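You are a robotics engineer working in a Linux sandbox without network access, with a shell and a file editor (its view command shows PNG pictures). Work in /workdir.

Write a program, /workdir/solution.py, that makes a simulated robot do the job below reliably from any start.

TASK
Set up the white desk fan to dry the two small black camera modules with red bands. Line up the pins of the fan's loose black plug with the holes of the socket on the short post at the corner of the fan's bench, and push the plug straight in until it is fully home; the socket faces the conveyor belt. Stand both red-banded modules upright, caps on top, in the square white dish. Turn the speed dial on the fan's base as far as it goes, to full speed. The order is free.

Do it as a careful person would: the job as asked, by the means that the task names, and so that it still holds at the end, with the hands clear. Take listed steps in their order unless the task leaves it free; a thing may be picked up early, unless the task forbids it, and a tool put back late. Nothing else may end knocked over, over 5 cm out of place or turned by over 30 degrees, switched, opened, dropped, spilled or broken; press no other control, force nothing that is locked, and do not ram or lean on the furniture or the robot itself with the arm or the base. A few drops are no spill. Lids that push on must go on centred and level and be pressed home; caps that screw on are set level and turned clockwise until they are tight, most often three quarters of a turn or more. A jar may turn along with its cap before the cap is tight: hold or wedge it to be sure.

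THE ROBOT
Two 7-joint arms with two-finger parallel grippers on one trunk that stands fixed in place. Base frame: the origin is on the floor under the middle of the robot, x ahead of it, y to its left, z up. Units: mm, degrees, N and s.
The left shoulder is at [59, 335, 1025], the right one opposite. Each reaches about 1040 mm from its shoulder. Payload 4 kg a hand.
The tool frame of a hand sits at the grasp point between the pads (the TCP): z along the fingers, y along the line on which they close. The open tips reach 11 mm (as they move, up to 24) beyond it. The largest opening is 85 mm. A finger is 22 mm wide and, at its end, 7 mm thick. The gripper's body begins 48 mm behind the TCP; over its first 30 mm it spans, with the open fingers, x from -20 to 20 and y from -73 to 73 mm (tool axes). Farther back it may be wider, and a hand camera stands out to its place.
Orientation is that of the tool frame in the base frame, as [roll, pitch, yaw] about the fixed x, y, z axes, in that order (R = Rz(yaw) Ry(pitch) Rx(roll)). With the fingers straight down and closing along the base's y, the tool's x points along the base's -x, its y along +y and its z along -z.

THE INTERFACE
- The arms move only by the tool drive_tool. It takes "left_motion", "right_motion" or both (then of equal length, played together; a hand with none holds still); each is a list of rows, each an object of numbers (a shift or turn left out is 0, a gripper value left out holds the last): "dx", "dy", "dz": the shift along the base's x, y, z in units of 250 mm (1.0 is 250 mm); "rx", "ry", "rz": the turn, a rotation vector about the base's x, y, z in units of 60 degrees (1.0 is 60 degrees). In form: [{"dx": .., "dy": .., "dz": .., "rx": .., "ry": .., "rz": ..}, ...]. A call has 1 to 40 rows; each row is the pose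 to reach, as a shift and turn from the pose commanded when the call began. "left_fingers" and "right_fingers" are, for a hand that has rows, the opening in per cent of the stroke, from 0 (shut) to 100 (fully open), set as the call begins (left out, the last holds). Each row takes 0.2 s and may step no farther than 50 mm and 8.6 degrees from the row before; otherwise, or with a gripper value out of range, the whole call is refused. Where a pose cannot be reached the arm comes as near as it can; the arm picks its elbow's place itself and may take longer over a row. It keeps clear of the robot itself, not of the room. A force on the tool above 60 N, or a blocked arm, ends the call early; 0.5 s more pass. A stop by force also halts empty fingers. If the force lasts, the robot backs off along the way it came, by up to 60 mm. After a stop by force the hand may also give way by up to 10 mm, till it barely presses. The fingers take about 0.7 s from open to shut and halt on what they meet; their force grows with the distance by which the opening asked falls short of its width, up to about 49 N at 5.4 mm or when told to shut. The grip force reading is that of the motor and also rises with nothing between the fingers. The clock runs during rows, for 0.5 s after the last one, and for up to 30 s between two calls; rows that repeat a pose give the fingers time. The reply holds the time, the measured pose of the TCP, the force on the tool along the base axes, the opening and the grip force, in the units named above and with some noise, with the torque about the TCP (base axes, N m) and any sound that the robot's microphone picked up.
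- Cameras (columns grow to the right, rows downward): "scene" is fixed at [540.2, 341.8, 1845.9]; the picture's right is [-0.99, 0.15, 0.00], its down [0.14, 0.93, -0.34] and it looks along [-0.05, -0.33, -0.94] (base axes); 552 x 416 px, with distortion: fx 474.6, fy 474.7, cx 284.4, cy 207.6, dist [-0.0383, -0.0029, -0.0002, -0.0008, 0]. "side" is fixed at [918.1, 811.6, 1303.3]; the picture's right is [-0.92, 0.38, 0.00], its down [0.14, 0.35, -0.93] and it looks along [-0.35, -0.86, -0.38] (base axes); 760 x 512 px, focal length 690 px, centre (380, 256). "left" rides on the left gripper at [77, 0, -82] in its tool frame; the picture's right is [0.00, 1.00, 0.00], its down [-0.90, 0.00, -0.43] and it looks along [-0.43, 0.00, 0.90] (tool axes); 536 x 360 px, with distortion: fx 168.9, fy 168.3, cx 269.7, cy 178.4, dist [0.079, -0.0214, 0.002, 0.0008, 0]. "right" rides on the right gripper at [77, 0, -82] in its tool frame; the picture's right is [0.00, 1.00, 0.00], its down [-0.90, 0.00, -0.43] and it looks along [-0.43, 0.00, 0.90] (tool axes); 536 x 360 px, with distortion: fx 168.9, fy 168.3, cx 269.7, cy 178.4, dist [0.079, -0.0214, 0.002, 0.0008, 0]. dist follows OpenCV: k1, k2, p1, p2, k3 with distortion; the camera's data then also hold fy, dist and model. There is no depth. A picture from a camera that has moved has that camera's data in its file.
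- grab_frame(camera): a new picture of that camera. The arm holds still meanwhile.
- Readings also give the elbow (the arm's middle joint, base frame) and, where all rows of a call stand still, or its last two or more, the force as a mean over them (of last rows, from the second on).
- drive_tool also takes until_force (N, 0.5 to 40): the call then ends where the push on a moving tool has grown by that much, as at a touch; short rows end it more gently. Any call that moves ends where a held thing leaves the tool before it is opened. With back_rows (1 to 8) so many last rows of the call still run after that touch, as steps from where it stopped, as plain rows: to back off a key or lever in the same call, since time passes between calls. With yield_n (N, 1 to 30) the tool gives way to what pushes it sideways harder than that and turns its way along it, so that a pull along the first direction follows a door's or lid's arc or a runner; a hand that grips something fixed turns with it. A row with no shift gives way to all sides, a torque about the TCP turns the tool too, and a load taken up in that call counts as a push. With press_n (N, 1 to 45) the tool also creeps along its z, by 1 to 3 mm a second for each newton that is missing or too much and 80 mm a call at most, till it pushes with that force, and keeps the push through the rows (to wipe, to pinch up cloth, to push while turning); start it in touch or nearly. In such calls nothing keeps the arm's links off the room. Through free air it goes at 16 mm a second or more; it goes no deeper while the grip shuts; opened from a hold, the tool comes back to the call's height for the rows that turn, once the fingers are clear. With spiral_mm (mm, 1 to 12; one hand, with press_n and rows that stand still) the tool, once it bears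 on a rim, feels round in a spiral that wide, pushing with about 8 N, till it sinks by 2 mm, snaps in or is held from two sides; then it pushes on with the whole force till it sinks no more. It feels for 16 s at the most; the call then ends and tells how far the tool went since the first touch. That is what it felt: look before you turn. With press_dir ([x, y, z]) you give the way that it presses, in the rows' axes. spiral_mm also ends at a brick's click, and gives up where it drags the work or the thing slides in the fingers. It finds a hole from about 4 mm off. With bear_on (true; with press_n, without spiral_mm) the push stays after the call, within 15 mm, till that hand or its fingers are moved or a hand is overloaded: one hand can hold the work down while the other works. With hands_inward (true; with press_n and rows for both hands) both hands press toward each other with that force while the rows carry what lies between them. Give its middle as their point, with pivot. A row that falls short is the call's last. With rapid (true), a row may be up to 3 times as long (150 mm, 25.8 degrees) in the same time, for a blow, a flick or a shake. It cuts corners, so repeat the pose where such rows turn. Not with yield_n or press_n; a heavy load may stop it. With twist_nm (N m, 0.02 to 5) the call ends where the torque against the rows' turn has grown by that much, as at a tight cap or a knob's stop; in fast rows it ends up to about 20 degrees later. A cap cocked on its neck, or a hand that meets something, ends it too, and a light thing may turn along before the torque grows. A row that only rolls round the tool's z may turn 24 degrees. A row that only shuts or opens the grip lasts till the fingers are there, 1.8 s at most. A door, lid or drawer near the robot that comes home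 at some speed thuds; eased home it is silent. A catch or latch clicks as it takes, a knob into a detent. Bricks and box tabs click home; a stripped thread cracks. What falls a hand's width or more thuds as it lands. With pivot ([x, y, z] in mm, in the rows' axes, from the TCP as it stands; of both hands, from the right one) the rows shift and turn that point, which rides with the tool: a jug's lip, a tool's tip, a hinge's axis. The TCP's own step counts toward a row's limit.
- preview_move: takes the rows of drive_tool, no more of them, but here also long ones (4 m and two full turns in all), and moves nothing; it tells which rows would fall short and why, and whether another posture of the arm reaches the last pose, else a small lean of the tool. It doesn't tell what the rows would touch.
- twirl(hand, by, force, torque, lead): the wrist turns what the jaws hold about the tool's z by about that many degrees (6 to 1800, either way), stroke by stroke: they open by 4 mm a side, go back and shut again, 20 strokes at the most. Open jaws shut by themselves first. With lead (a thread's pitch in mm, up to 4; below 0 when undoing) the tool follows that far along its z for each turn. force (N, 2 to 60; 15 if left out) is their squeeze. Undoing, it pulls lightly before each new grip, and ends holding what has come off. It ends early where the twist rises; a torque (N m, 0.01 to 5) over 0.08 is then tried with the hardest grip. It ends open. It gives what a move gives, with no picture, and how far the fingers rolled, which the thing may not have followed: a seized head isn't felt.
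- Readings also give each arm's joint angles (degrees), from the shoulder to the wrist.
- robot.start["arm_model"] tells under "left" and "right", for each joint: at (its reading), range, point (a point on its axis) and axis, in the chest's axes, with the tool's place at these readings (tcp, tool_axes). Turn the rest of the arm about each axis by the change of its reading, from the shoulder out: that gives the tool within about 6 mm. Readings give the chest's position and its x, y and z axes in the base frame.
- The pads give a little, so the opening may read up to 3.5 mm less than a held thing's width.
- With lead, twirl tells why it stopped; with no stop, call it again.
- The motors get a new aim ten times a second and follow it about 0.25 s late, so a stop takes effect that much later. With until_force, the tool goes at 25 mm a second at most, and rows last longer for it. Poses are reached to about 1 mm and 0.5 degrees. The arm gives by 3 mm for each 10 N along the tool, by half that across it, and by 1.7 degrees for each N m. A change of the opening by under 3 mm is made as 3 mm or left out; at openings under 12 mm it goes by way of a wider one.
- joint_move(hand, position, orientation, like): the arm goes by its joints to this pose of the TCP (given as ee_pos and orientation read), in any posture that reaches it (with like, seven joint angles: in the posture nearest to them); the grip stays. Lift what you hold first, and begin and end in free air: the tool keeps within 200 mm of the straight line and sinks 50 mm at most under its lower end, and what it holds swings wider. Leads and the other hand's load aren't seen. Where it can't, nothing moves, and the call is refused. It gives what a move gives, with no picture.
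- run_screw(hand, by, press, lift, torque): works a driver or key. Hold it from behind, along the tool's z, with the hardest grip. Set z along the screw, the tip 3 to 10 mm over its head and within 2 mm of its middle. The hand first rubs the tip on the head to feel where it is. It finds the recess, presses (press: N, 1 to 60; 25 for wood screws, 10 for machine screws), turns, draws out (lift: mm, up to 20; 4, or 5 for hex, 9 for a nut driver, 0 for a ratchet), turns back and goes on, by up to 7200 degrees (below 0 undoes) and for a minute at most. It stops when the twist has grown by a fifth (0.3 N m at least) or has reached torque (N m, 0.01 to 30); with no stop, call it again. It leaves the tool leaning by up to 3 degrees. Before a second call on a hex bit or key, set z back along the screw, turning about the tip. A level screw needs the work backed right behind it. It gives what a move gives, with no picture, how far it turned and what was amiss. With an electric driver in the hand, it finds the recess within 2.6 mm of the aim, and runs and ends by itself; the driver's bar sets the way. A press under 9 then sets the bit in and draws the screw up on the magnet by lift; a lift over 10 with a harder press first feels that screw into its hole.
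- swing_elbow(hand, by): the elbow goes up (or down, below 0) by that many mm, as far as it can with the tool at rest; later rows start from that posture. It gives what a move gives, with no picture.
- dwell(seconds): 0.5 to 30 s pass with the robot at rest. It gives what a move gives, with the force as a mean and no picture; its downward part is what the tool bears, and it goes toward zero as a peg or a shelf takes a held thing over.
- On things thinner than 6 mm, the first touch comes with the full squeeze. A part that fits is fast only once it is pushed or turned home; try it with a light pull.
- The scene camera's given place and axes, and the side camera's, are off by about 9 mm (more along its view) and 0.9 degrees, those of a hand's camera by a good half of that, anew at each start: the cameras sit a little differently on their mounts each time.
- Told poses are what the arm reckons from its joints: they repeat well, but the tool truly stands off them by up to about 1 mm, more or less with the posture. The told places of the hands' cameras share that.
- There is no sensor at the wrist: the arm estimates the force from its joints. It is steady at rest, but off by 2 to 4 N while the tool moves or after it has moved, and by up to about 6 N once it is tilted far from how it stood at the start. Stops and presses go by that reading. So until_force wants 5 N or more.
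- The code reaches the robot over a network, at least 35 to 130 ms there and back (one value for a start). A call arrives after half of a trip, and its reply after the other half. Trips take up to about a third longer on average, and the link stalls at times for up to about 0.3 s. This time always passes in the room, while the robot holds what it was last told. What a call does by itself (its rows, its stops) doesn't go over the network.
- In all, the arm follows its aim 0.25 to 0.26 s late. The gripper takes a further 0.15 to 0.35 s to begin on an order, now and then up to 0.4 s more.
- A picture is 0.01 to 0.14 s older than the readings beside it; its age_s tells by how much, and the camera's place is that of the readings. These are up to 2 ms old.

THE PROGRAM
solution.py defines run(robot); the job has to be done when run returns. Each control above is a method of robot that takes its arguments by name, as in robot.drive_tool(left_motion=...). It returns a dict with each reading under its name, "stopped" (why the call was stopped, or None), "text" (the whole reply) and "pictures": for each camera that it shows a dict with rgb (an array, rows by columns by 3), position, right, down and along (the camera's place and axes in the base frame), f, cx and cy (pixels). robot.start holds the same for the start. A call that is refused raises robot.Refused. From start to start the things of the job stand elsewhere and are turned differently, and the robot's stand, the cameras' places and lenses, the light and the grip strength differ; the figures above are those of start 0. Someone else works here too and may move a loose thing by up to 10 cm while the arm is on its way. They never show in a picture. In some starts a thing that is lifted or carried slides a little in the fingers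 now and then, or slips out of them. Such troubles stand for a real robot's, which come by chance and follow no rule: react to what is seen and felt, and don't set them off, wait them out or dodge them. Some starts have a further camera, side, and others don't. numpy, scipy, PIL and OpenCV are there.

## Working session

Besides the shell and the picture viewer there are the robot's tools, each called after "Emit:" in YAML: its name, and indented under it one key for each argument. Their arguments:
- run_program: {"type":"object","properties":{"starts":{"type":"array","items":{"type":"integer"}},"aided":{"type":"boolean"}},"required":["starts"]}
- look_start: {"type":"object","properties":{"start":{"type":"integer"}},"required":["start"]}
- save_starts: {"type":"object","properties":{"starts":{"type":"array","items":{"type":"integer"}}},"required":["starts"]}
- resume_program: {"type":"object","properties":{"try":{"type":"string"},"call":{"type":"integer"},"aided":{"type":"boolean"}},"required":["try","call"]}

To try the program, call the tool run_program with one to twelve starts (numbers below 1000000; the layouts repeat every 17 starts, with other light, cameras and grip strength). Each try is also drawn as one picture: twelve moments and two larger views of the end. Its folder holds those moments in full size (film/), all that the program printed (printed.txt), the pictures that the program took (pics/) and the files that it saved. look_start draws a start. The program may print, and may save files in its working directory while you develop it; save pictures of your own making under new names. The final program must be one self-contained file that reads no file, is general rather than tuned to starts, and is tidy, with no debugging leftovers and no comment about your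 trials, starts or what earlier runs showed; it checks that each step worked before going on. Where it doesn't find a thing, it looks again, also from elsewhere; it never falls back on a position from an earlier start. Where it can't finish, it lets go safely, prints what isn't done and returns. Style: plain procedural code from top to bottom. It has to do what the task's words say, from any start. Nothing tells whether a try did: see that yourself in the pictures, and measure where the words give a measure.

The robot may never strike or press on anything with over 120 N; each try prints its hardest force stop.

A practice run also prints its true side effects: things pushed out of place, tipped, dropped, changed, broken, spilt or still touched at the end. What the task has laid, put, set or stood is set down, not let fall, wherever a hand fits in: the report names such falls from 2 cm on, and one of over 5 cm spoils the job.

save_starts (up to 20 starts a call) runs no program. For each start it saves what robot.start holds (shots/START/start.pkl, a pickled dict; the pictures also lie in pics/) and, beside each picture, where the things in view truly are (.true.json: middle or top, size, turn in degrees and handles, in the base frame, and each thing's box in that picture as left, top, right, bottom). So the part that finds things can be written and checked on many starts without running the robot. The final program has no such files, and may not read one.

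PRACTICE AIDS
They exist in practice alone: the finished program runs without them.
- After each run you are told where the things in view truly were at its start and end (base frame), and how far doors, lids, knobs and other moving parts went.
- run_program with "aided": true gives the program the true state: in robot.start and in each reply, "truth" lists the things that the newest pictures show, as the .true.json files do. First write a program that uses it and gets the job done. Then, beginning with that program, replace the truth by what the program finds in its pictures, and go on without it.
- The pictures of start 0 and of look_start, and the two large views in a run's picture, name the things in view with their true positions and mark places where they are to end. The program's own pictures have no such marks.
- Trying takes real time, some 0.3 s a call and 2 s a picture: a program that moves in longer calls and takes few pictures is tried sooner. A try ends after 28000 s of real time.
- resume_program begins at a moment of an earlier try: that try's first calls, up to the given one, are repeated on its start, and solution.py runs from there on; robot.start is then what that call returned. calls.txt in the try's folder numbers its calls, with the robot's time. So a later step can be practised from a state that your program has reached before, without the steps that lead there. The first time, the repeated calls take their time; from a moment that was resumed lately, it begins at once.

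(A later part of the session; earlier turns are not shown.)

```bash
cd /workdir && cat src/a_head.py src/b_arm.py src/c_vision.py
```

```text
"""Stand two red-banded modules in the dish, plug the desk fan in, and turn it to full speed.

The left arm does the work and its hand camera does the looking. Lengths are in mm, angles in degrees.
"""
import itertools

import cv2
import numpy as np
from scipy.ndimage import map_coordinates
from scipy.optimize import least_squares
from scipy.spatial import cKDTree
from scipy.spatial.transform import Rotation

UP = np.array([0.0, 0.0, 1.0])
CORNERS = np.array(list(itertools.product((-1, 1), repeat=3)))
STROKE = 85.0
UPPER_ARM, FOREARM, WRIST_TO_TCP = 420.8, 314.4, 309.5
WRIST_REACH = 730.0
CAMERA_TILT = 25.5

BENCH_HEIGHT = 760.0
HOLE_HEIGHT = 85.0
PIN_SPACING = 19.0
PIN_LENGTH = 19.0
CORD_REACH, CORD_SLACK = 345.0, 248.0
PLUG_HALF = np.array([18.0, 20.0, 12.0])
MODULE_RADIUS = 12.5
MODULE_HEIGHT = 22.0
DISH_OUTER, DISH_INNER, DISH_HEIGHT, DISH_FLOOR = 64.5, 58.5, 40.0, 3.0
BASE_RADIUS = 104.0
DIAL_OFFSET = 64.5
KNOB_RADIUS, KNOB_FOOT, KNOB_TOP, BLADE_TOP = 15.5, 36.0, 52.5, 62.0
DIAL_TRAVEL = 120.0
LOOSE_HEIGHT, POST_HEIGHT = 48.0, 145.0
FIRM_PUSH, HARDEST_PUSH = 29.0, 55.0

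# The socket's post, plate and foot: the middle and half size of each, in the socket's axes from between its holes.
POST = np.array([[(0, -15, -24), (48, 70, 14)], [(0, 0, -6), (42, 42, 6)], [(0, -84, -25), (62, 2, 20)]], float)

# For each thing that is carried: its width, how far the fingers are told to close beyond that, and their opening
# to come and go. A module is held lightly, so that its cap stays on.
GRIPS = {"module": (25, 4.4, 42), "plug": (36, 60, 49)}

CELL = 3.0
PLAN = np.meshgrid(np.arange(200, 1200, CELL), np.arange(-450, 500, CELL))

# Sets of views over the bench: the spot looked at, then the view's azimuth, elevation and distance.
SIDE_VIEWS = [((620, 200), -95, 58, 360), ((520, 260), -70, 52, 380), ((740, 260), -110, 55, 380)]
SURVEYS = [[((500, 180), -35, 76, 340), ((620, 260), -55, 68, 340), ((620, 200), -95, 58, 360)],
           [((540, 170), -120, 62, 330), ((440, 330), -45, 75, 330), ((740, 100), -35, 62, 300)],
           [((680, 120), -80, 55, 320), ((580, 330), -10, 78, 330), ((420, 200), -85, 78, 330)]]

# Ways to stand a module in the dish, the best first: the height of the fingers over the module's foot,
# the height from which it is let go where the hand does not fit in, and the clearance wanted.
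PLACINGS = [(6, 0, 13), (8, 0, 9), (13, 0, 7), (14.5, 0, 4.5), (14.5, 6, 4.5), (14.5, 12, 4.5), (14.5, 16, 4), (16, 17, 3)]

state = {}
world = {}


class Trouble(Exception):
    """A step did not work out."""


# ---------------------------------------------------------------- geometry

def unit(vector):
    return np.asarray(vector, float) / np.linalg.norm(vector)


def turn(degrees):
    """Rotation matrix of a rotation vector."""
    return cv2.Rodrigues(np.radians(np.asarray(degrees, float)))[0]


def turn_between(before, after):
    return Rotation.from_matrix(after @ before.T).as_rotvec(degrees=True)


def heading(azimuth):
    return np.array([np.cos(np.radians(azimuth)), np.sin(np.radians(azimuth)), 0.0])


def azimuth_of(vector):
    return np.degrees(np.arctan2(vector[1], vector[0]))


def wrap(angle, period=360.0):
    return (angle + period / 2) % period - period / 2


def on_bench(place, height=0.0):
    return np.array([place[0], place[1], world["bench"] + height])


def tool_axes(azimuth, pitch, roll=0.0):
    """The fingers point along the azimuth, down by the pitch; without roll the camera is on top."""
    ahead = heading(azimuth)
    cos, sin = np.cos(np.radians(pitch)), np.sin(np.radians(pitch))
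    x, z = ahead * sin + UP * cos, ahead * cos - UP * sin
    return np.column_stack([x, np.cross(z, x), z]) @ turn([0, 0, roll])


def circle(radius, height, count=20):
    angles = np.arange(count) * 2 * np.pi / count
    return np.column_stack([radius * np.cos(angles), radius * np.sin(angles), np.full(count, float(height))])


def box_skin(x, y, z, spacing):
    """Points on the faces of a box given by its three ranges."""
    ticks = [np.linspace(a, b, int(np.ceil(abs(b - a) / spacing)) + 1) for a, b in (x, y, z)]
    points = np.stack(np.meshgrid(*ticks), -1).reshape(-1, 3)
    return points[np.any([np.isin(points[:, i], ticks[i][[0, -1]]) for i in range(3)], axis=0)]


def between(start, goal, step, angle_step):
    """Poses along the straight way from one pose to another, without the first."""
    shift, spin = goal[0] - start[0], turn_between(start[1], goal[1])
    count = int(max(1, np.ceil(np.linalg.norm(shift) / step), np.ceil(np.linalg.norm(spin) / angle_step)))
    return [(start[0] + shift * k / count, turn(spin * k / count) @ start[1]) for k in range(1, count + 1)]


def shifted(pose, shift):
    return pose[0] + shift, pose[1]


def backed(pose, distance):
    return pose[0] - distance * pose[1][:, 2], pose[1]


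# ---------------------------------------------------------------- the arm's joints

def arm_frames(joints):
    """The tool's pose, and a point on each joint and its axis."""
    model = state["model"]
    rotation, shift = state["chest_axes"], state["chest"]
    points, axes = np.zeros((7, 3)), np.zeros((7, 3))
    for i in range(7):
        points[i], axes[i] = rotation @ model["point"][i] + shift, rotation @ model["axis"][i]
        rotation = rotation @ turn(model["axis"][i] * (joints[i] - model["at"][i]))
        shift = points[i] - rotation @ model["point"][i]
    return (rotation @ model["tcp"] + shift, rotation @ model["tool_axes"].T), points, axes


def solve_joints(pose, joints):
    """The joint angles that reach the pose with the least change, or None."""
    for _ in range(40):
        (position, axes), points, joint_axes = arm_frames(joints)
        error = np.r_[pose[0] - position, 5 * turn_between(axes, pose[1])]
        if np.linalg.norm(error) < 0.4:
            return joints
        jacobian = np.vstack([np.radians(np.cross(joint_axes, position - points).T), 5 * joint_axes.T])
        change = jacobian.T @ np.linalg.solve(jacobian @ jacobian.T + 0.005 * np.eye(6), error)
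        joints = joints + change * min(1.0, 25 / np.abs(change).max())
    return None


def joint_room(joints):
    limits = state["model"]["range"]
    return np.minimum(joints - limits[:, 0], limits[:, 1] - joints).min()


def within_reach(pose):
    return 290 < np.linalg.norm(backed(pose, WRIST_TO_TCP)[0] - state["shoulder"]) < WRIST_REACH


def postures(pose, swings=(20, 45, -5, 70, 90)):
    """Joint angles that reach the pose, with the elbow swung outward from the top by each angle."""
    if not within_reach(pose):
        return
    line = backed(pose, WRIST_TO_TCP)[0] - state["shoulder"]
    span, along = np.linalg.norm(line), unit(line)
    rise = np.arccos((UPPER_ARM ** 2 + span ** 2 - FOREARM ** 2) / (2 * UPPER_ARM * span))
    for swing in swings:
        upper = np.cos(rise) * along + np.sin(rise) * turn(-swing * along) @ unit(UP - along[2] * along)
        fore = unit(line - UPPER_ARM * upper)
        bend, inward = np.degrees(np.arccos(upper @ fore)), unit(fore - upper @ fore * upper)
        arm = np.column_stack([inward, np.cross(upper, inward), upper])
        shoulder = Rotation.from_matrix(arm).as_euler("ZYZ", degrees=True) * [-1, 1, 1]
        wrist = Rotation.from_matrix((arm @ turn([0, bend, 0])).T @ pose[1] * [-1, -1, 1]).as_euler("ZYZ", degrees=True)
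        for flip in (wrist, wrap(wrist * [1, -1, 1] + [180, 0, 180])):
            joints = solve_joints(pose, np.r_[shoulder, bend, flip])
            if joints is not None and joint_room(joints) > 4 and all(
                    np.abs(joints - refused).max() > 10 for refused in state["refused"]):
                yield joints


# ---------------------------------------------------------------- clearance

def finger_angle(opening):
    return np.arcsin((opening / 2 - 5.7) / 57.5)


def tip_reach(opening):
    """How far the fingertips stand out beyond the TCP."""
    return 57.5 * np.cos(finger_angle(opening)) - 33


def link_points(start, end):
    """Points on a link of a finger between two joints, each given as half width, y and z."""
    count = int(np.linalg.norm(np.subtract(start, end)) / 7) + 2
    return np.array([[side * half, y + dy, z + dz] for half, y, z in np.linspace(start, end, count)
                     for side in (-1, 0, 1) for dy, dz in ((5, 0), (-5, 0), (0, 5), (0, -5))])


def hand_points(opening):
    """Points on the gripper, its camera and the wrist, in the tool frame."""
    if opening not in state["hands"]:
        tip, pad, crank = tip_reach(opening), opening / 2, 0.58 - finger_angle(opening)
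        inner, outer = np.array([13.5, pad + 7.5, tip - 44.5]), np.array([13.5, pad + 25.5, tip - 51])
        root, knee = np.array([19.5, 13.2, -77.5]), [13.5, 30.6 + 31.7 * np.cos(crank), -83.5 + 31.7 * np.sin(crank)]
        widening = np.r_[19.5, (0.75 * inner + 0.25 * root)[1:]]
        links = [([7, pad + 8.5, tip - 23], outer), (inner, outer), (inner, widening), (widening, root), (outer, knee),
                 (knee, [13.5, 30.6, -83.5])]
        finger = np.vstack([box_skin((-11, 11), (pad, pad + 7.5), (tip - 37.5, tip), 5.5)]
                           + [link_points(*link) for link in links])
        camera = box_skin((-13, 13), (-13, 13), (-26, 0), 9) @ turn([0, -25.5, 0]).T + [77, 0, -84]
        mounts = [box_skin((38, 70), (-8, 8), (-122, -105), 17), box_skin((38, 77), (-45, 45), (-168, -130), 20),
                  box_skin((-53, -30), (-17, 17), (-118, -83), 12), box_skin((-24, 24), (-30, 30), (-80, -66), 12)]
        wrist = [circle(39, depth, 16) for depth in range(-90, -240, -24)]
        state["hands"][opening] = np.vstack([finger, finger * [1, -1, 1], camera] + mounts + wrist)
    return state["hands"][opening]


def block(centre, axes, half):
    return np.asarray(centre, float), axes, np.asarray(half, float)


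def drum(centre, axes, radius, half_length):
    return np.asarray(centre, float), axes, np.array([radius, half_length])


def distance_to(solid, points):
    centre, axes, half = solid
    local = np.abs((points - centre) @ axes)
    if len(half) == 2:
        local = np.stack([np.hypot(local[..., 0], local[..., 1]), local[..., 2]], -1)
    excess = local - half
    return np.linalg.norm(np.maximum(excess, 0), axis=-1) + np.minimum(excess.max(-1), 0)


def fan_solids():
    foot = on_bench(world["fan"])
    if "dial" not in world:
        return [drum(foot + 200 * UP, np.eye(3), 160, 200)]
    ahead = heading(world["fan_azimuth"])
    axis = np.column_stack([np.cross(UP, ahead), UP, ahead])
    hub = on_bench(world["dial"], 265)
    rings = [(-180, -70, 60), (-70, -55, 112), (-55, -40, 128), (-40, -10, 135), (-10, 0, 129), (0, 8, 122),
             (8, 16, 110), (16, 27, 90)]
    steps = [(BASE_RADIUS + 2, 13), (100, 17), (80, 22), (60, 27), (24, 200)]
    return ([drum(hub + ahead * (back + front) / 2, axis, radius, (front - back) / 2) for back, front, radius in rings]
            + [drum(foot, np.eye(3), radius, height) for radius, height in steps]
            + [drum(on_bench(world["dial"]), np.eye(3), 35, KNOB_FOOT)])


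def dish_solids():
    if "dish" not in world:
        return []
    dish = world["dish"]
    solids = [block(on_bench(dish), turn(dish[2] * UP), [DISH_OUTER, DISH_OUTER, DISH_FLOOR])]
    for side in dish[2] + np.array([0, 90, 180, 270]):
        middle = on_bench(dish) + heading(side) * (DISH_OUTER + DISH_INNER) / 2
        solids.append(block(middle, turn(side * UP), [(DISH_OUTER - DISH_INNER) / 2, DISH_OUTER, DISH_HEIGHT]))
    return solids


def obstacles(floor):
    """The fan, the socket's post, the robot's mast, and the bench raised by the given floor."""
    solids = [block(on_bench([0, 0], floor - 500), np.eye(3), [3000, 3000, 500]),
              drum(state["chest"] - [25, 0, 0], np.eye(3), 55, 900)]
    if "fan" in world:
        solids += fan_solids()
    if "socket" in world:
        holes, axes = world["socket"]
        solids += [block(holes + axes @ middle, axes, half) for middle, half in POST]
    return solids


def travel_obstacles():
    """Travel and views stay above all that is loose, since that may have been moved."""
    return obstacles(LOOSE_HEIGHT if "socket" in world else POST_HEIGHT)


def module_solids(modules):
    return [drum(middle, axes, MODULE_RADIUS + 0.5, MODULE_HEIGHT / 2) for middle, axes in modules]


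def gap(points, solids, radii=0.0):
    """The least distance between the points and the solids, counted up to 60."""
    least = 60.0
    middle = points.mean(0)
    extent = np.linalg.norm(points - middle, axis=1).max() + np.max(radii)
    for solid in solids:
        if distance_to(solid, middle) < extent + least:
            least = min(least, (distance_to(solid, points) - radii).min())
    return least


def hand_gap(pose, opening, solids):
    return gap(hand_points(opening) @ pose[1].T + pose[0], solids)


def links_gap(joints, solids):
    _, points, axes = arm_frames(joints)
    balls = np.vstack([np.linspace(points[1], points[3], 8), np.linspace(points[3], points[5], 8)[:-1],
                       np.linspace(points[5], points[6], 5)[:2], points[5] + np.outer([-24, 24], axes[5])])
    return gap(balls, solids, np.r_[np.full(8, 70), np.linspace(65, 50, 7), np.full(4, 46)])


def follow(joints, poses, solids, least_gap=10, least_room=3):
    """The joint angles at the end of straight moves through the poses; None where the arm would not get through."""
    start = arm_frames(joints)[0]
    for goal in poses:
        for pose in between(start, goal, 30, 10):
            joints = solve_joints(pose, joints)
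            if joints is None or joint_room(joints) < least_room or links_gap(joints, solids) < least_gap:
                return None
        start = goal
    return joints


def way_gap(poses, opening, solids, needed=-np.inf):
    """The hand's least clearance on straight moves through the poses, or the first one that is less than needed."""
    least = np.inf
    for pose in poses + [pose for start, goal in zip(poses, poses[1:]) for pose in between(start, goal, 12, 8)[:-1]]:
        least = min(least, hand_gap(pose, opening, solids))
        if least < needed:
            break
    return least


def posture_for(poses, solids, least_gap=10):
    """A posture at the first pose from which the arm gets through the others, near the present one."""
    now = joint_angles()
    choices = sorted(postures(poses[0]), key=lambda joints: np.abs(joints - now).max() + 2 * abs(joints[2] + 25)
                     - 3 * min(joint_room(joints), 25))
    for room, joints in itertools.product((12, 4), choices):
        if links_gap(joints, solids) >= least_gap and follow(joints, poses[1:], solids, least_gap, room) is not None:
            return joints
    return None


# ---------------------------------------------------------------- moving

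def tool_pose(hand="left"):
    reading = state["reading"]
    return (np.array(reading[hand + "_ee_pos"], float),
            Rotation.from_euler("xyz", reading[hand + "_orientation"], degrees=True).as_matrix())


def joint_angles():
    return np.array(state["reading"]["left_joint angles"], float)


def opening_now():
    return state["reading"]["left_width"]


def force_now():
    return np.array(state["reading"]["left_wrist_force"], float)


def command(control, **arguments):
    state["reading"] = getattr(state["robot"], control)(**arguments)
    return state["reading"]


def drive(poses, opening=None, step=25.0, rest=0, hand="left", loaded=False, **options):
    """Go straight through the poses and rest for some rows. Gives the reason of a stop, or None.

    Rows count from the last aim. The measured pose stands for it, except while the hand is loaded.
    """
    aim = state["aim"] if loaded else tool_pose(hand)
    way = [pose for start, goal in zip([aim] + poses, poses) for pose in between(start, goal, step, 6.0)]
    way += [([aim] + poses)[-1]] * rest
    if opening is not None:
        options[hand + "_fingers"] = float(np.clip(100 * opening / STROKE, 0, 100))
    for first in range(0, len(way), 40):
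        rows = [dict(zip(("dx", "dy", "dz", "rx", "ry", "rz"),
                         np.r_[(pose[0] - aim[0]) / 250, turn_between(aim[1], pose[1]) / 60].tolist()))
                for pose in way[first:first + 40]]
        stop = command("drive_tool", **{hand + "_motion": rows}, **options)["stopped"]
        aim = state["aim"] = tool_pose(hand) if stop else way[first:first + 40][-1]
        if stop:
            return stop
    return None


def set_fingers(opening):
    row = dict.fromkeys(("dx", "dy", "dz", "rx", "ry", "rz"), 0.0)
    command("drive_tool", left_motion=[row] * 5, left_fingers=float(np.clip(100 * opening / STROKE, 0, 100)))


def heard(sound):
    return any("heard" in line and sound in line for line in state["reading"]["text"].splitlines())


def sweep_gap(start, goal, solids):
    """The clearance of hand and links while the joints go evenly from one posture to another."""
    count = int(np.abs(goal - start).max() / 4) + 2
    return min(min(hand_gap(arm_frames(joints)[0], STROKE, solids), links_gap(joints, solids))
               for joints in np.linspace(start, goal, count))


def route_to(goal):
    """Postures that take the empty hand to the goal, directly or farther from the work; None if all are blocked."""
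    solids, start = travel_obstacles(), joint_angles()
    needed = min(25, sweep_gap(start, start, solids) - 2, sweep_gap(goal, goal, solids) - 2)
    shifts = [(-20, 25, 60), (-50, 70, 120), (-60, 170, 80), (-100, 160, 220), (-120, 280, 160), (-150, 200, 330)]
    for parts, shift in itertools.product(([], [0.5], [0, 1], [0, 0.5, 1]), shifts):
        stations = [start + part * (goal - start) for part in parts]
        route = [solve_joints(shifted(arm_frames(joints)[0], shift), joints) for joints in stations] + [goal]
        if all(joints is not None and joint_room(joints) > 1 for joints in route) and all(
                sweep_gap(a, b, solids) >= needed for a, b in zip([start] + route, route)):
            return route
    return None


def failed_before(pose):
    return any(np.linalg.norm(pose[0] - grasp[0]) < 12 and np.linalg.norm(turn_between(pose[1], grasp[1])) < 11
               for grasp in state["failed"])


def route_for(way, opening, solids, margin):
    """A route to a posture from which the hand gets through the poses with the margin all round, or None."""
    if not all(map(within_reach, way)) or any(map(failed_before, way)) or way_gap(way, opening, solids, margin) < margin:
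        return None
    joints = posture_for(way, solids)
    return None if joints is None else route_to(joints)


def go(route):
    """Go evenly by the joints, in pieces short enough to keep the tool near a straight line; tells whether it got there."""
    for goal in route:
        start = joint_angles()
        pieces = int(np.abs((goal - start) * [1.5, 1.5, 1.2, 1.2, 1, 1, 0.4]).max() / 70) + 1
        for joints in np.linspace(start, goal, pieces + 1)[1:]:
            position, axes = arm_frames(joints)[0]
            angles = Rotation.from_matrix(axes).as_euler("xyz", degrees=True)
            try:
                reply = command("joint_move", hand="left", position=position.tolist(), orientation=angles.tolist(),
                                like=joints.tolist())
            except state["robot"].Refused:
                state["refused"].append(route[-1])
                return False
            if reply["stopped"]:
                raise Trouble("the arm was stopped on its way")
    return True
# ---------------------------------------------------------------- pictures

def camera_pose(view):
    """The camera's told pose, corrected by what is known of how it sits on its mount."""
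    return view["position"] + view["axes"] @ state["mount"][:3], view["axes"] @ turn(state["mount"][3:])


def project(view, points):
    position, axes = camera_pose(view)
    local = (points - position) @ axes
    depth = np.maximum(local[..., 2], 1.0)
    x, y = local[..., 0] / depth, local[..., 1] / depth
    k1, k2, p1, p2, k3 = view["dist"]
    square = np.minimum(x * x + y * y, 4.0)
    gain = 1 + square * (k1 + square * (k2 + square * k3))
    bent = np.stack([x * gain + 2 * p1 * x * y + p2 * (square + 2 * x * x),
                     y * gain + 2 * p2 * x * y + p1 * (square + 2 * y * y)], -1)
    return bent * view["focal"] + view["centre"]


def points_at_height(view, pixels, height):
    position, axes = camera_pose(view)
    flat = cv2.undistortPoints(((pixels - view["centre"]) / view["focal"]).reshape(-1, 1, 2), np.eye(3), view["dist"])
    rays = np.column_stack([flat[:, 0], np.ones(len(pixels))]) @ axes.T
    return position + rays * (world["bench"] + height - position[2]) / np.minimum(rays[:, 2:], -1e-3)


def sample(view, layer, points):
    pixels = project(view, points)
    return map_coordinates(view[layer], [pixels[..., 1], pixels[..., 0]], order=1)


def blur(image, sigma):
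    return cv2.GaussianBlur(image, (0, 0), sigma)


def ramp(values, low, high):
    return np.clip((values - low) / (high - low), 0, 1)


def balanced(rgb):
    """The picture without its colour cast, scaled so that white things read about 1."""
    pixels = rgb.reshape(-1, 3).astype(np.float32)
    grey = pixels[(pixels.max(1) < 245) & (pixels.min(1) > 0.75 * pixels.max(1)) & (pixels[:, 0] > 0.88 * pixels[:, 1])]
    grey = grey[grey[:, 1] >= np.percentile(grey[:, 1], 85)]
    white = np.median(grey / grey[:, 1:2], axis=0) * max(np.percentile(pixels[:, 1], 99.5), 215)
    return (rgb / white).astype(np.float32)


def free_of_fingers(view, pose, opening):
    mask = np.ones(view["grey"].shape, np.float32)
    points = hand_points(round(opening))
    points = points[(points[:, 0] < 25) & (points[:, 2] > -85)] @ pose[1].T + pose[0]
    ranges = np.linalg.norm(points - camera_pose(view)[0], axis=1)
    for pixel, radius in zip(project(view, points), 4.5 * view["focal"][0] / ranges):
        cv2.circle(mask, pixel.astype(int).tolist(), int(radius), 0, -1)
    mask[int(0.8 * len(mask)):] = 0
    return cv2.morphologyEx(mask, cv2.MORPH_OPEN, np.ones((15, 15)))


def make_view(picture):
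    """A hand camera picture as layers of values from 0 to 1, with the camera's data."""
    left, _, right = np.linalg.svd(np.column_stack([picture["right"], picture["down"], picture["along"]]))
    red, green, blue = cv2.split(balanced(picture["rgb"]))
    view = {"position": np.array(picture["position"], float), "axes": left @ right, "grey": (red + green + blue) / 3,
            "focal": np.array([picture["f"], picture.get("fy", picture["f"])]),
            "centre": np.array([picture["cx"], picture["cy"]]), "dist": np.array(picture.get("dist", [0.0] * 5), float)}
    greenness = blur((green - red) * (picture["rgb"][..., 0] < 250), 0.5)
    bench_greenness = np.maximum(cv2.dilate(blur(greenness, 1), np.ones((7, 7))), 0.05 + 0.07 * view["grey"])
    view["thing"] = 1 - ramp(greenness / bench_greenness, 0.25, 0.75)
    view["white"] = view["thing"] * ramp(np.minimum(np.minimum(red, green), blue), 0.42, 0.58)
    view["dark"] = view["thing"] - cv2.morphologyEx(view["white"], cv2.MORPH_OPEN, np.ones((5, 5)))
    ground = np.maximum(cv2.morphologyEx(blur(view["grey"], 1), cv2.MORPH_CLOSE, np.ones((35, 35))), 0.45)
    view["blot"] = view["thing"] * cv2.morphologyEx(ramp(view["grey"] / ground, 0.82, 0.55), cv2.MORPH_CLOSE, np.ones((5, 5)))
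    view["red"] = ramp(blur(red - np.maximum(green, blue), 0.6), 0.015, 0.09) * ramp(green, 0.8, 0.6)
    view["shade"] = view["thing"] * ramp(view["grey"] / cv2.dilate(blur(view["grey"], 1), np.ones((25, 25))), 0.9, 0.65)
    view["seen"] = free_of_fingers(view, tool_pose(), opening_now())
    view["seen_dark"] = view["seen"] * (1 - view["thing"] + view["dark"])
    view["seen_edge"] = view["seen"] * ramp(cv2.dilate(blur(greenness, 0.8), np.ones((5, 5))), 0.03, 0.09)
    view["seen_light"] = view["seen"] * (1 - view["thing"] + view["white"])
    return view


# ---------------------------------------------------------------- matching shapes with pictures

def cutouts(views, middle, half, layers, weight="seen"):
    """For each view that shows a box on the bench: the view, the box's first pixel, the layers and their weight there."""
    corners = middle + half * CORNERS
    found = []
    for view in views:
        pixels = np.clip(project(view, corners), 0, view["grey"].shape[::-1]).astype(int)
        low, high = pixels.min(0), pixels.max(0)
        area = np.s_[low[1]:high[1], low[0]:high[0]]
        if min(high - low) > 5 and view["seen"][area].mean() > 0.3:
            found.append((view, low, np.dstack([view[layer][area] for layer in layers]), view[weight][area][..., None]))
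    return found


def draw(parts, cutout):
    """Convex parts, each given as points and a value for every layer, as the camera would see them."""
    view, low, layers, _ = cutout
    rows, columns, depth = layers.shape
    fine = 4 if rows * columns < 10000 else 2
    canvas = np.zeros((fine * rows, fine * columns, depth), np.uint8)
    camera = camera_pose(view)[0]
    for points, values in sorted(parts, key=lambda part: -np.linalg.norm(part[0].mean(0) - camera)):
        corners = (np.clip(project(view, points) - low, -900, 900) + 0.5) * fine - 0.5
        cv2.fillConvexPoly(canvas, cv2.convexHull(np.round(16 * corners).astype(np.int32)), [255 * v for v in values], shift=4)
    return cv2.resize(canvas, (columns, rows), interpolation=cv2.INTER_AREA).reshape(layers.shape) / np.float32(255)


def without(parts, cutout):
    """The cutout with no weight where the parts are."""
    position, axes = camera_pose(cutout[0])
    ahead = [(points[(points - position) @ axes[:, 2] > 25], values) for points, values in parts]
    covered = draw([part for part in ahead if len(part[0]) > 2], cutout)[..., 0]
    return (*cutout[:3], cutout[3] * (1 - cv2.dilate(covered, np.ones((3, 3))))[..., None])


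def mismatch(parts, cuts, sigma):
    return np.concatenate([blur((draw(parts, cut) - cut[2]) * cut[3], sigma).ravel() for cut in cuts])


def misfit(parts, cuts):
    """The mismatch on and just round the shape in each layer, as a share of what the shape covers."""
    wrong, covered = 0.0, 1.0
    for cut in cuts:
        drawn = draw(parts, cut)
        near = cv2.dilate(drawn[..., 0], np.ones((7, 7)))[..., None] * cut[3]
        wrong, covered = wrong + ((drawn - cut[2]) ** 2 * near).sum((0, 1)), covered + (drawn * near).sum((0, 1))
    return wrong / covered


def shown(parts, cuts):
    """The share of the shape that the cutouts show."""
    drawn = [draw(parts, cut)[..., :1] for cut in cuts]
    return sum((area * cut[3]).sum() for area, cut in zip(drawn, cuts)) / (5 + sum(area.sum() for area in drawn))


def fit(shape, values, cuts, steps, sigmas=(3, 0.8), prior=lambda values: []):
    """The values for which the shape matches the cutouts best, and the mismatch that is left."""
    def errors(trial):
        return np.r_[mismatch(shape(trial), cuts, sigma), prior(trial)]

    values = np.array(values, float)
    for sigma in sigmas:
        left, nudges = errors(values), np.diag(steps) * sigma
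        for _ in range(12):
            slopes = np.column_stack([errors(values + nudge) - errors(values - nudge) for nudge in nudges]) / 2
            change = -nudges @ np.linalg.solve(slopes.T @ slopes + 0.01 * np.eye(len(values)), slopes.T @ left)
            trials = [(errors(values + share * change), values + share * change) for share in (0.4, 1, 2.5)]
            best, moved = min(trials, key=lambda trial: trial[0] @ trial[0])
            if best @ best > 0.9995 * (left @ left):
                break
            left, values = best, moved
    return values, left @ left


def best_fit(shape, guesses, cuts, steps, count, **options):
    """Fit from the most promising guesses and keep the best result."""
    ranked = sorted(guesses, key=lambda guess: np.sum(mismatch(shape(guess), cuts, 2) ** 2))
    return min((fit(shape, guess, cuts, steps, **options) for guess in ranked[:count]), key=lambda result: result[1])[0]


# ---------------------------------------------------------------- plan views of the bench

def hull(views, layer, points, least=2):
    """How far each point belongs to the layer in all the views that show it."""
    seen = np.array([sample(view, "seen", points) > 0.9 for view in views])
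    values = np.array([sample(view, layer, points) for view in views])
    return np.where(seen, values, 1).min(0) * (seen.sum(0) >= min(least, len(views)))


def plan_points(height):
    return np.dstack([*PLAN, np.full(PLAN[0].shape, world["bench"] + height)])


def ring_mean(plan, inner, outer):
    ticks = CELL * np.arange(-int(outer / CELL), int(outer / CELL) + 1)
    radii = np.hypot(ticks, ticks[:, None])
    kernel = ((radii >= inner) & (radii <= outer)).astype(np.float32)
    return cv2.filter2D(plan.astype(np.float32), -1, kernel / kernel.sum())


def plan_distance(place):
    return np.hypot(PLAN[0] - place[0], PLAN[1] - place[1])


def peaks(scores, least, apart):
    """The places in the plan that score best, the best one first."""
    places = []
    while scores.max() > least and len(places) < 5:
        places.append(np.array([PLAN[0].flat[scores.argmax()], PLAN[1].flat[scores.argmax()]]))
        scores = np.where(plan_distance(places[-1]) > apart, scores, 0)
    return places
```

```bash
cd /workdir && cat src/d_views.py src/e_find.py src/f_small.py
```

```text
# ---------------------------------------------------------------- taking views

def take_view():
    return make_view(state["robot"].grab_frame(camera="left")["pictures"]["left"])


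def bearing(place):
    """The azimuth in which the arm points to reach a place."""
    return azimuth_of(place[:2] - state["shoulder"][:2])


def view_pose(target, azimuth, elevation, distance, roll):
    """The tool pose that has the target in the middle of the hand camera's picture."""
    offset, along = state["camera"]
    axes = tool_axes(azimuth, elevation - CAMERA_TILT, roll)
    return target - axes @ (offset + distance * along), axes


def look_at(target, azimuth, elevation, distance, roll=0.0):
    """A view of the target from as near the wanted direction as the arm can get, or None."""
    solids = travel_obstacles()
    changes = itertools.product((0, -15, 15, -30, 30, -50, 50), (0, 12, -12, 24), (0, 20, 45, 80))
    for swing, lift, back in sorted(changes, key=lambda change: np.abs(change) @ [1, 1.3, 0.5]):
        pose = view_pose(target, azimuth + swing, elevation + lift, distance + back, roll)
        if within_reach(pose) and hand_gap(pose, STROKE, solids) > 6:
            joints = posture_for([pose], solids, 20)
            route = None if joints is None else route_to(joints)
            if route is not None and go(route):
                return take_view()
    return None


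def look_round(target, wishes):
    return [view for view in (look_at(target, *wish) for wish in wishes) if view is not None]


def survey(wishes):
    return [view for spot, *wish in wishes for view in look_round(on_bench(spot), [wish])]
# ---------------------------------------------------------------- the fan, the dish and the socket

def first_found(fitter, views, places):
    return next((found for found in (fitter(views, place) for place in places) if found is not None), None)


def prism(outline, bottom, top):
    return np.vstack([outline + bottom * UP, outline + top * UP])


def rounded(half, radius):
    """Points on a box with rounded edges."""
    ball = np.array([heading(a) * np.cos(e) + UP * np.sin(e) for a in (0, 30, 60, 90) for e in (0, 0.5, 1.0)] + [UP])
    return np.vstack([(half - radius + radius * ball) * signs for signs in CORNERS])


def base_shape(place):
    return [(prism(circle(radius, 0, 48), 3, top) + on_bench(place), [1]) for radius, top in ((BASE_RADIUS, 15), (20, 150))]


def fit_fan(views, place):
    """The middle of the fan's round white base, if it stands near the place."""
    cuts = cutouts(views, on_bench(place, 10), [135, 135, 10], ["white"])
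    if not cuts:
        return None
    fan = fit(base_shape, place, cuts, [1, 1])[0]
    state['dbg']=misfit(base_shape(fan), cuts)
    return fan if misfit(base_shape(fan), cuts)[0] < 0.17 and shown(base_shape(fan), cuts) > 0.25 else None


def find_fan(views):
    white = hull(views, "white", plan_points(12), 1)
    return first_found(fit_fan, views, peaks(ring_mean(white, 0, 95) - ring_mean(white, 115, 135), 0.6, 150))


def knob_shape(knob):
    """From its x, its y and the azimuth of its blade."""
    blade = rounded(np.array([KNOB_RADIUS, 3.5, 6]), 1) @ turn(knob[2] * UP).T + (BLADE_TOP - 6) * UP
    return [(points + on_bench(knob), [1]) for points in (prism(circle(KNOB_RADIUS, 0, 24), KNOB_FOOT, KNOB_TOP), blade)]


def fit_knob(views, place):
    cuts = cutouts(views, on_bench(place, KNOB_TOP), [26, 26, 18], ["shade"])
    if not cuts:
        return None
    knob = best_fit(knob_shape, [np.r_[place[:2], azimuth] for azimuth in range(0, 180, 15)], cuts, [0.6, 0.6, 2], 4)
    state['dbg']=misfit(knob_shape(knob), cuts)
    return knob if misfit(knob_shape(knob), cuts)[0] < 0.25 and shown(knob_shape(knob), cuts) > 0.25 else None


def find_knob(views):
    """The grey knob on the fan's base."""
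    shade = hull(views, "shade", plan_points(KNOB_TOP - 6))
    scores = (ring_mean(shade, 0, 13) - ring_mean(shade, 24, 32)) * (abs(plan_distance(world["fan"]) - DIAL_OFFSET) < 12)
    return first_found(fit_knob, views, peaks(scores, 0.3, 30))


def dish_shape(dish):
    corner = circle(7, 0, 16)[:5] + [DISH_OUTER - 7, DISH_OUTER - 7, 0]
    outline = np.vstack([corner @ turn((dish[2] + side) * UP).T for side in (0, 90, 180, 270)])
    return [(prism(outline, 1, DISH_HEIGHT) + on_bench(dish), [1])]


def fit_dish(views, place):
    """The dish's x, y and turn, if it stands near the place."""
    cuts = cutouts(views, on_bench(place, 20), [105, 105, 20], ["thing"], "seen_light")
    if not cuts:
        return None
    dish = best_fit(dish_shape, [np.r_[place[:2], yaw] for yaw in range(0, 90, 10)], cuts, [1, 1, 1], 2)
    state['dbg']=misfit(dish_shape(dish), cuts)
    return dish if misfit(dish_shape(dish), cuts)[0] < 0.05 else None


def find_dish(views):
    white = hull(views, "white", plan_points(DISH_HEIGHT), 1)
    scores = (ring_mean(white, 0, 60) - ring_mean(white, 88, 105)) * (plan_distance(world["fan"]) > 140)
    return first_found(fit_dish, views, peaks(scores, 0.45, 100))


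def socket_axes(azimuth):
    """Along the line of the holes, up, and out of the socket's face."""
    return np.column_stack([np.cross(UP, heading(azimuth)), UP, heading(azimuth)])


def dark_dots(view):
    grey = blur(view["grey"], 0.6)
    ground = cv2.morphologyEx(grey, cv2.MORPH_CLOSE, cv2.getStructuringElement(cv2.MORPH_ELLIPSE, (15, 15)))
    depth = (1 - grey / np.maximum(ground, 0.01)) * (ground > 0.4) * view["seen"]
    count, labels, boxes, _ = cv2.connectedComponentsWithStats((depth > 0.27).astype(np.uint8))
    dots = []
    for left, top, width, height, _ in boxes[1:]:
        if max(width, height) < 14 and min(left, top) > 2:
            weights = np.clip(depth[top - 2:top + height + 2, left - 2:left + width + 2] - 0.12, 0, 1)
            moments = cv2.moments(weights)
            dots.append([left - 2 + moments["m10"] / moments["m00"], top - 2 + moments["m01"] / moments["m00"]])
    return np.array(dots).reshape(-1, 2)


def find_holes(view):
    """Two dark dots amid an upright white plate: their pixels, and the socket's place and azimuth as this view has them."""
    dots = dark_dots(view)
    if len(dots) < 2:
        return None
    points, camera = points_at_height(view, dots, HOLE_HEIGHT), camera_pose(view)[0]
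    plate = np.vstack([circle(18, 0), circle(33, 0)])
    choices = []
    for first, second in np.argwhere(abs(np.linalg.norm(points - points[:, None], axis=2) - PIN_SPACING) < 4):
        middle, azimuth = (points[first] + points[second]) / 2, azimuth_of(points[second] - points[first]) - 90
        if heading(azimuth) @ unit(camera - middle) > 0.25 and 170 < np.linalg.norm(middle[:2] - world["fan"]) < 450:
            greys = sample(view, "grey", middle + plate @ socket_axes(azimuth).T)
            if greys.min() > max(0.35, 0.72 * np.median(greys)):
                choices.append((greys.std(), dots[[first, second]], np.r_[middle, azimuth]))
    return min(choices, key=lambda choice: choice[0])[1:] if choices else None


def calibrate(views):
    """Find the socket's pose, the camera's place on its mount and the bench's height together from views of the holes."""
    sightings = [(view, *holes) for view, holes in zip(views, map(find_holes, views)) if holes is not None]
    if not sightings:
        return 0

    def errors(values):
        state["mount"] = values[4:]
        holes = values[:3] + np.outer([-0.5, 0.5], PIN_SPACING * socket_axes(values[3])[:, 0])
        return np.concatenate([(project(view, holes) - pixels).ravel() / 0.25 for view, pixels, _ in sightings]
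                              + [values[4:7] / 4, values[7:] / 0.5, [(values[2] - BENCH_HEIGHT - HOLE_HEIGHT) / 5]])

    values = least_squares(errors, np.r_[sightings[-1][2], state["mount"]], loss="soft_l1", f_scale=2).x
    agreeing = np.sum(np.abs(errors(values)[:4 * len(sightings)]).reshape(-1, 4).max(1) < 6)
    world["socket"], world["bench"] = (values[:3], socket_axes(values[3])), values[2] - HOLE_HEIGHT
    state['res']=errors(values)[:4 * len(sightings)]*.25
    return agreeing
# ---------------------------------------------------------------- the modules and the plug

def placed(parts, pose):
    return [(points @ pose[1].T + pose[0], values) for points, values in parts]


def pose_of(values):
    return values[:3], turn(values[3:])


def values_of(pose):
    return np.r_[pose[0], turn_between(np.eye(3), pose[1])]


def lowest(parts):
    return min(points[:, 2].min() for points, _ in parts)


def resting(parts, place, axes, floor=0.0):
    """The pose in which the thing touches the floor when turned this way."""
    return on_bench(place, floor - lowest(placed(parts, (np.zeros(3), axes)))), axes


def module_parts():
    """About its middle, with z toward the cap; the second layer is red."""
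    return [(prism(circle(radius, 0), bottom, top), [1, red])
            for radius, bottom, top, red in ((MODULE_RADIUS, -11, -10, 0), (MODULE_RADIUS + 0.5, -10, -3, 1),
                                             (MODULE_RADIUS - 0.3, -3, 7, 0), (9.5, 7, 11, 0))]


def plug_parts():
    """Its body, the cord's sleeve and the two pins, about the body's middle, with the pins toward -z and the cord toward -y."""
    sleeve = prism(circle(5, 0, 12), -PLUG_HALF[1] - 12, -PLUG_HALF[1])[:, [0, 2, 1]] + 2.7 * UP
    pin = np.vstack([prism(circle(2, 0, 8), 2 - PIN_LENGTH, 0), -PIN_LENGTH * UP]) - PLUG_HALF[2] * UP
    pins = [pin + [side * PIN_SPACING / 2, 0, 0] for side in (-1, 1)]
    return [(points, [1]) for points in [rounded(PLUG_HALF - 0.3, 5.7), sleeve] + pins]


def parts_of(name):
    return module_parts() if name == "module" else plug_parts()


def dish_reach(points):
    """Half the side of the square about the dish's middle on which each point lies."""
    if "dish" not in world:
        return np.full(points.shape[:-1], np.inf)
    return np.abs(((points - on_bench(world["dish"])) @ turn(world["dish"][2] * UP))[..., :2]).max(-1)


def in_dish(place):
    return dish_reach(on_bench(place)) < DISH_INNER


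def dish_surround():
    """A flat frame round the dish's opening; what lies in the dish is seen through that opening alone."""
    strip = [DISH_INNER + 30, 0, DISH_HEIGHT] + [30, DISH_INNER + 60, 0] * CORNERS
    return [(on_bench(world["dish"]) + strip @ turn((world["dish"][2] + side) * UP).T, [1]) for side in (0, 90, 180, 270)]


def cutouts_round(views, middle, half, layers, weight="seen", others=()):
    """Cutouts that leave out the socket's post, the fan's base, other modules, and the dish or all that is round it."""
    parts = placed([(box[0] + box[1] * CORNERS, [1]) for box in POST], world["socket"]) + base_shape(world["fan"])[:1]
    parts += [part for other in others for part in placed(module_parts(), other)]
    if "dish" in world:
        parts += dish_surround() if in_dish(middle) else dish_shape(world["dish"])
    return [without(parts, cut) for cut in cutouts(views, middle, half, layers, weight)]


def bare_bench(views):
    points = plan_points(0)
    return np.max([(1 - sample(view, "thing", points)) * sample(view, "seen", points) for view in views], axis=0)


def open_bench(views):
    """Where the plan has the dish, or mostly bare bench all round."""
    return ring_mean(np.maximum(bare_bench(views), dish_reach(plan_points(0)) < DISH_OUTER), 25, 60) > 0.55


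def solid_plan(views, height):
    """What stands out from the bench at a height, or from the dish where that is."""
    points = plan_points(height)
    return np.where(dish_reach(points) < DISH_OUTER + 12, hull(views, "blot", points), hull(views, "thing", points))


def module_places(views):
    """Places on the bench with something of a module's size and some red."""
    solid, points = solid_plan(views, 14), plan_points(6)
    red = np.max([sample(view, "red", points) * sample(view, "seen", points) for view in views], axis=0)
    scores = (ring_mean(solid, 0, 11) - ring_mean(solid, 22, 32)) * ramp(ring_mean(red, 0, 18), -0.02, 0.05)
    return peaks(scores * open_bench(views) * (dish_reach(points) > DISH_OUTER), 0.3, 20)


def dark_places_in_dish(views):
    points = plan_points(18)
    dark = np.mean([sample(view, "blot", points) * sample(view, "seen", points) for view in views], axis=0)
    return peaks(ring_mean(dark, 0, 11) * (dish_reach(points) < DISH_INNER - 8), 0.4, 20)


def fit_module(views, place, others=(), tolerance=1.0):
    """The pose of the module near the place, be it upright, upside down or on its side; None if there is none."""
    floor, layer, limit = (DISH_FLOOR, "blot", 0.36) if in_dish(place) else (0.0, "thing", 0.6)
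    parts, cuts = module_parts(), cutouts_round(views, on_bench(place, 12), [28, 28, 16], [layer, "red"], others=others)
    if not cuts:
        return None
    results = []
    for tilt, yaws, doubt in ((0, [0], 1.0), (180, [0], 1.08), (90, range(0, 360, 30), 1.0)):
        def pose(values):
            return resting(parts, values, turn(values[2] * UP) @ turn([0, tilt, 0]), floor)

        best = best_fit(lambda values: placed(parts, pose(values)), [np.r_[place[:2], yaw] for yaw in yaws], cuts,
                        [0.7, 0.7, 3], 3)
        results.append((doubt * np.sum(mismatch(placed(parts, pose(best)), cuts, 0.8) ** 2), pose(best)))
    module = min(results, key=lambda result: result[0])[1]
    shape = placed(parts, module)
    state.setdefault('dbg',[]).append((round(float(misfit(shape, cuts) @ [1, 0.33]),2),tolerance))
    matches = misfit(shape, cuts) @ [1, 0.33] < tolerance * limit and shown(shape, cuts) > 0.25
    return module if matches and not DISH_INNER - 7 < dish_reach(module[0]) < DISH_OUTER + 7 else None


def is_new(place, modules):
    return all(np.linalg.norm(place[:2] - module[0][:2]) > 19 for module in modules)


def fit_modules(views, places):
    """The modules at the places. They are fitted again, each without what belongs to the others in the pictures."""
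    modules = []
    for place in places:
        module = fit_module(views, place, modules, 2) if is_new(place, modules) else None
        modules += [module] if module is not None and is_new(module[0], modules) else []
    for tolerance in (2, 1) if len(modules) > 1 else (1,):
        for _ in range(len(modules)):
            module = fit_module(views, modules.pop(0)[0], modules, tolerance)
            modules += [module] if module is not None and is_new(module[0], modules) else []
    return modules


def plug_places(views):
    """Places within the cord's reach with something of the plug's size that is not white."""
    solid = np.maximum(hull(views, "thing", plan_points(16)), hull(views, "thing", plan_points(32)))
    scores = ring_mean(solid - hull(views, "white", plan_points(24)), 0, 17) - ring_mean(solid, 36, 46)
    possible = open_bench(views) & (plan_distance(cord_outlet()) < CORD_REACH) & (dish_reach(plan_points(0)) > DISH_OUTER)
    return peaks(scores * possible, 0.45, 35)


def fit_plug(views, place, guess=None):
    """The pose of the plug near the place, however it lies, or near a guessed pose; None if it is not there."""
    parts, steps = plug_parts(), [0.6] * 3 + [1.5] * 3
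    cuts, edges = [cutouts_round(views, on_bench(place, 24), [48, 48, 26], ["thing"], weight)
                   for weight in ("seen_dark", "seen_edge")]
    if not cuts:
        return None

    def body(values):
        return placed(parts[:2], pose_of(values))

    def on_the_bench(values):
        return [lowest(placed(parts, pose_of(values))) - world["bench"]]

    def best_of(place, lies, count):
        guesses = [values_of(resting(parts, place, axes)) for axes in lies]
        return best_fit(body, guesses, cuts, steps, count, prior=on_the_bench)

    def doubt(values):
        """The pins tell front from back, and the plug hardly comes to rest with them slanting up."""
        slanting = -0.94 < pose_of(values)[1][2, 2] < -0.3
        return np.sum(mismatch(placed(parts, pose_of(values)), edges, 0.8) ** 2) * (1.2 if slanting else 1.0)

    if guess is None:
        tilts = ([0, 0, 0], [25, 0, 0], [-35, 0, 0], [-75, 0, 0], [180, 0, 0], [0, 90, 0], [0, -90, 0])
        lies = [turn(yaw * UP) @ turn(tilt) for yaw in range(0, 360, 30) for tilt in tilts]
        guess = pose_of(best_of(best_of(place, lies, 2), lies, 10))
    spun = [best_of(guess[0], [guess[1] @ turn([0, spin, 0])], 1) for spin in (0, 90, 180, 270)]
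    best = min((fit(body, values, edges, steps, [0.8], on_the_bench)[0] for values in spun), key=doubt)
    white = np.mean([sample(view, "white", best[None, :3] + circle(8, 0)) for view in views])
    state['dbg']=misfit(body(best), cuts),white,np.array([doubt(v) for v in spun])
    return pose_of(best) if misfit(body(best), cuts)[0] < 0.15 and white < 0.6 and shown(body(best), cuts) > 0.25 else None
```

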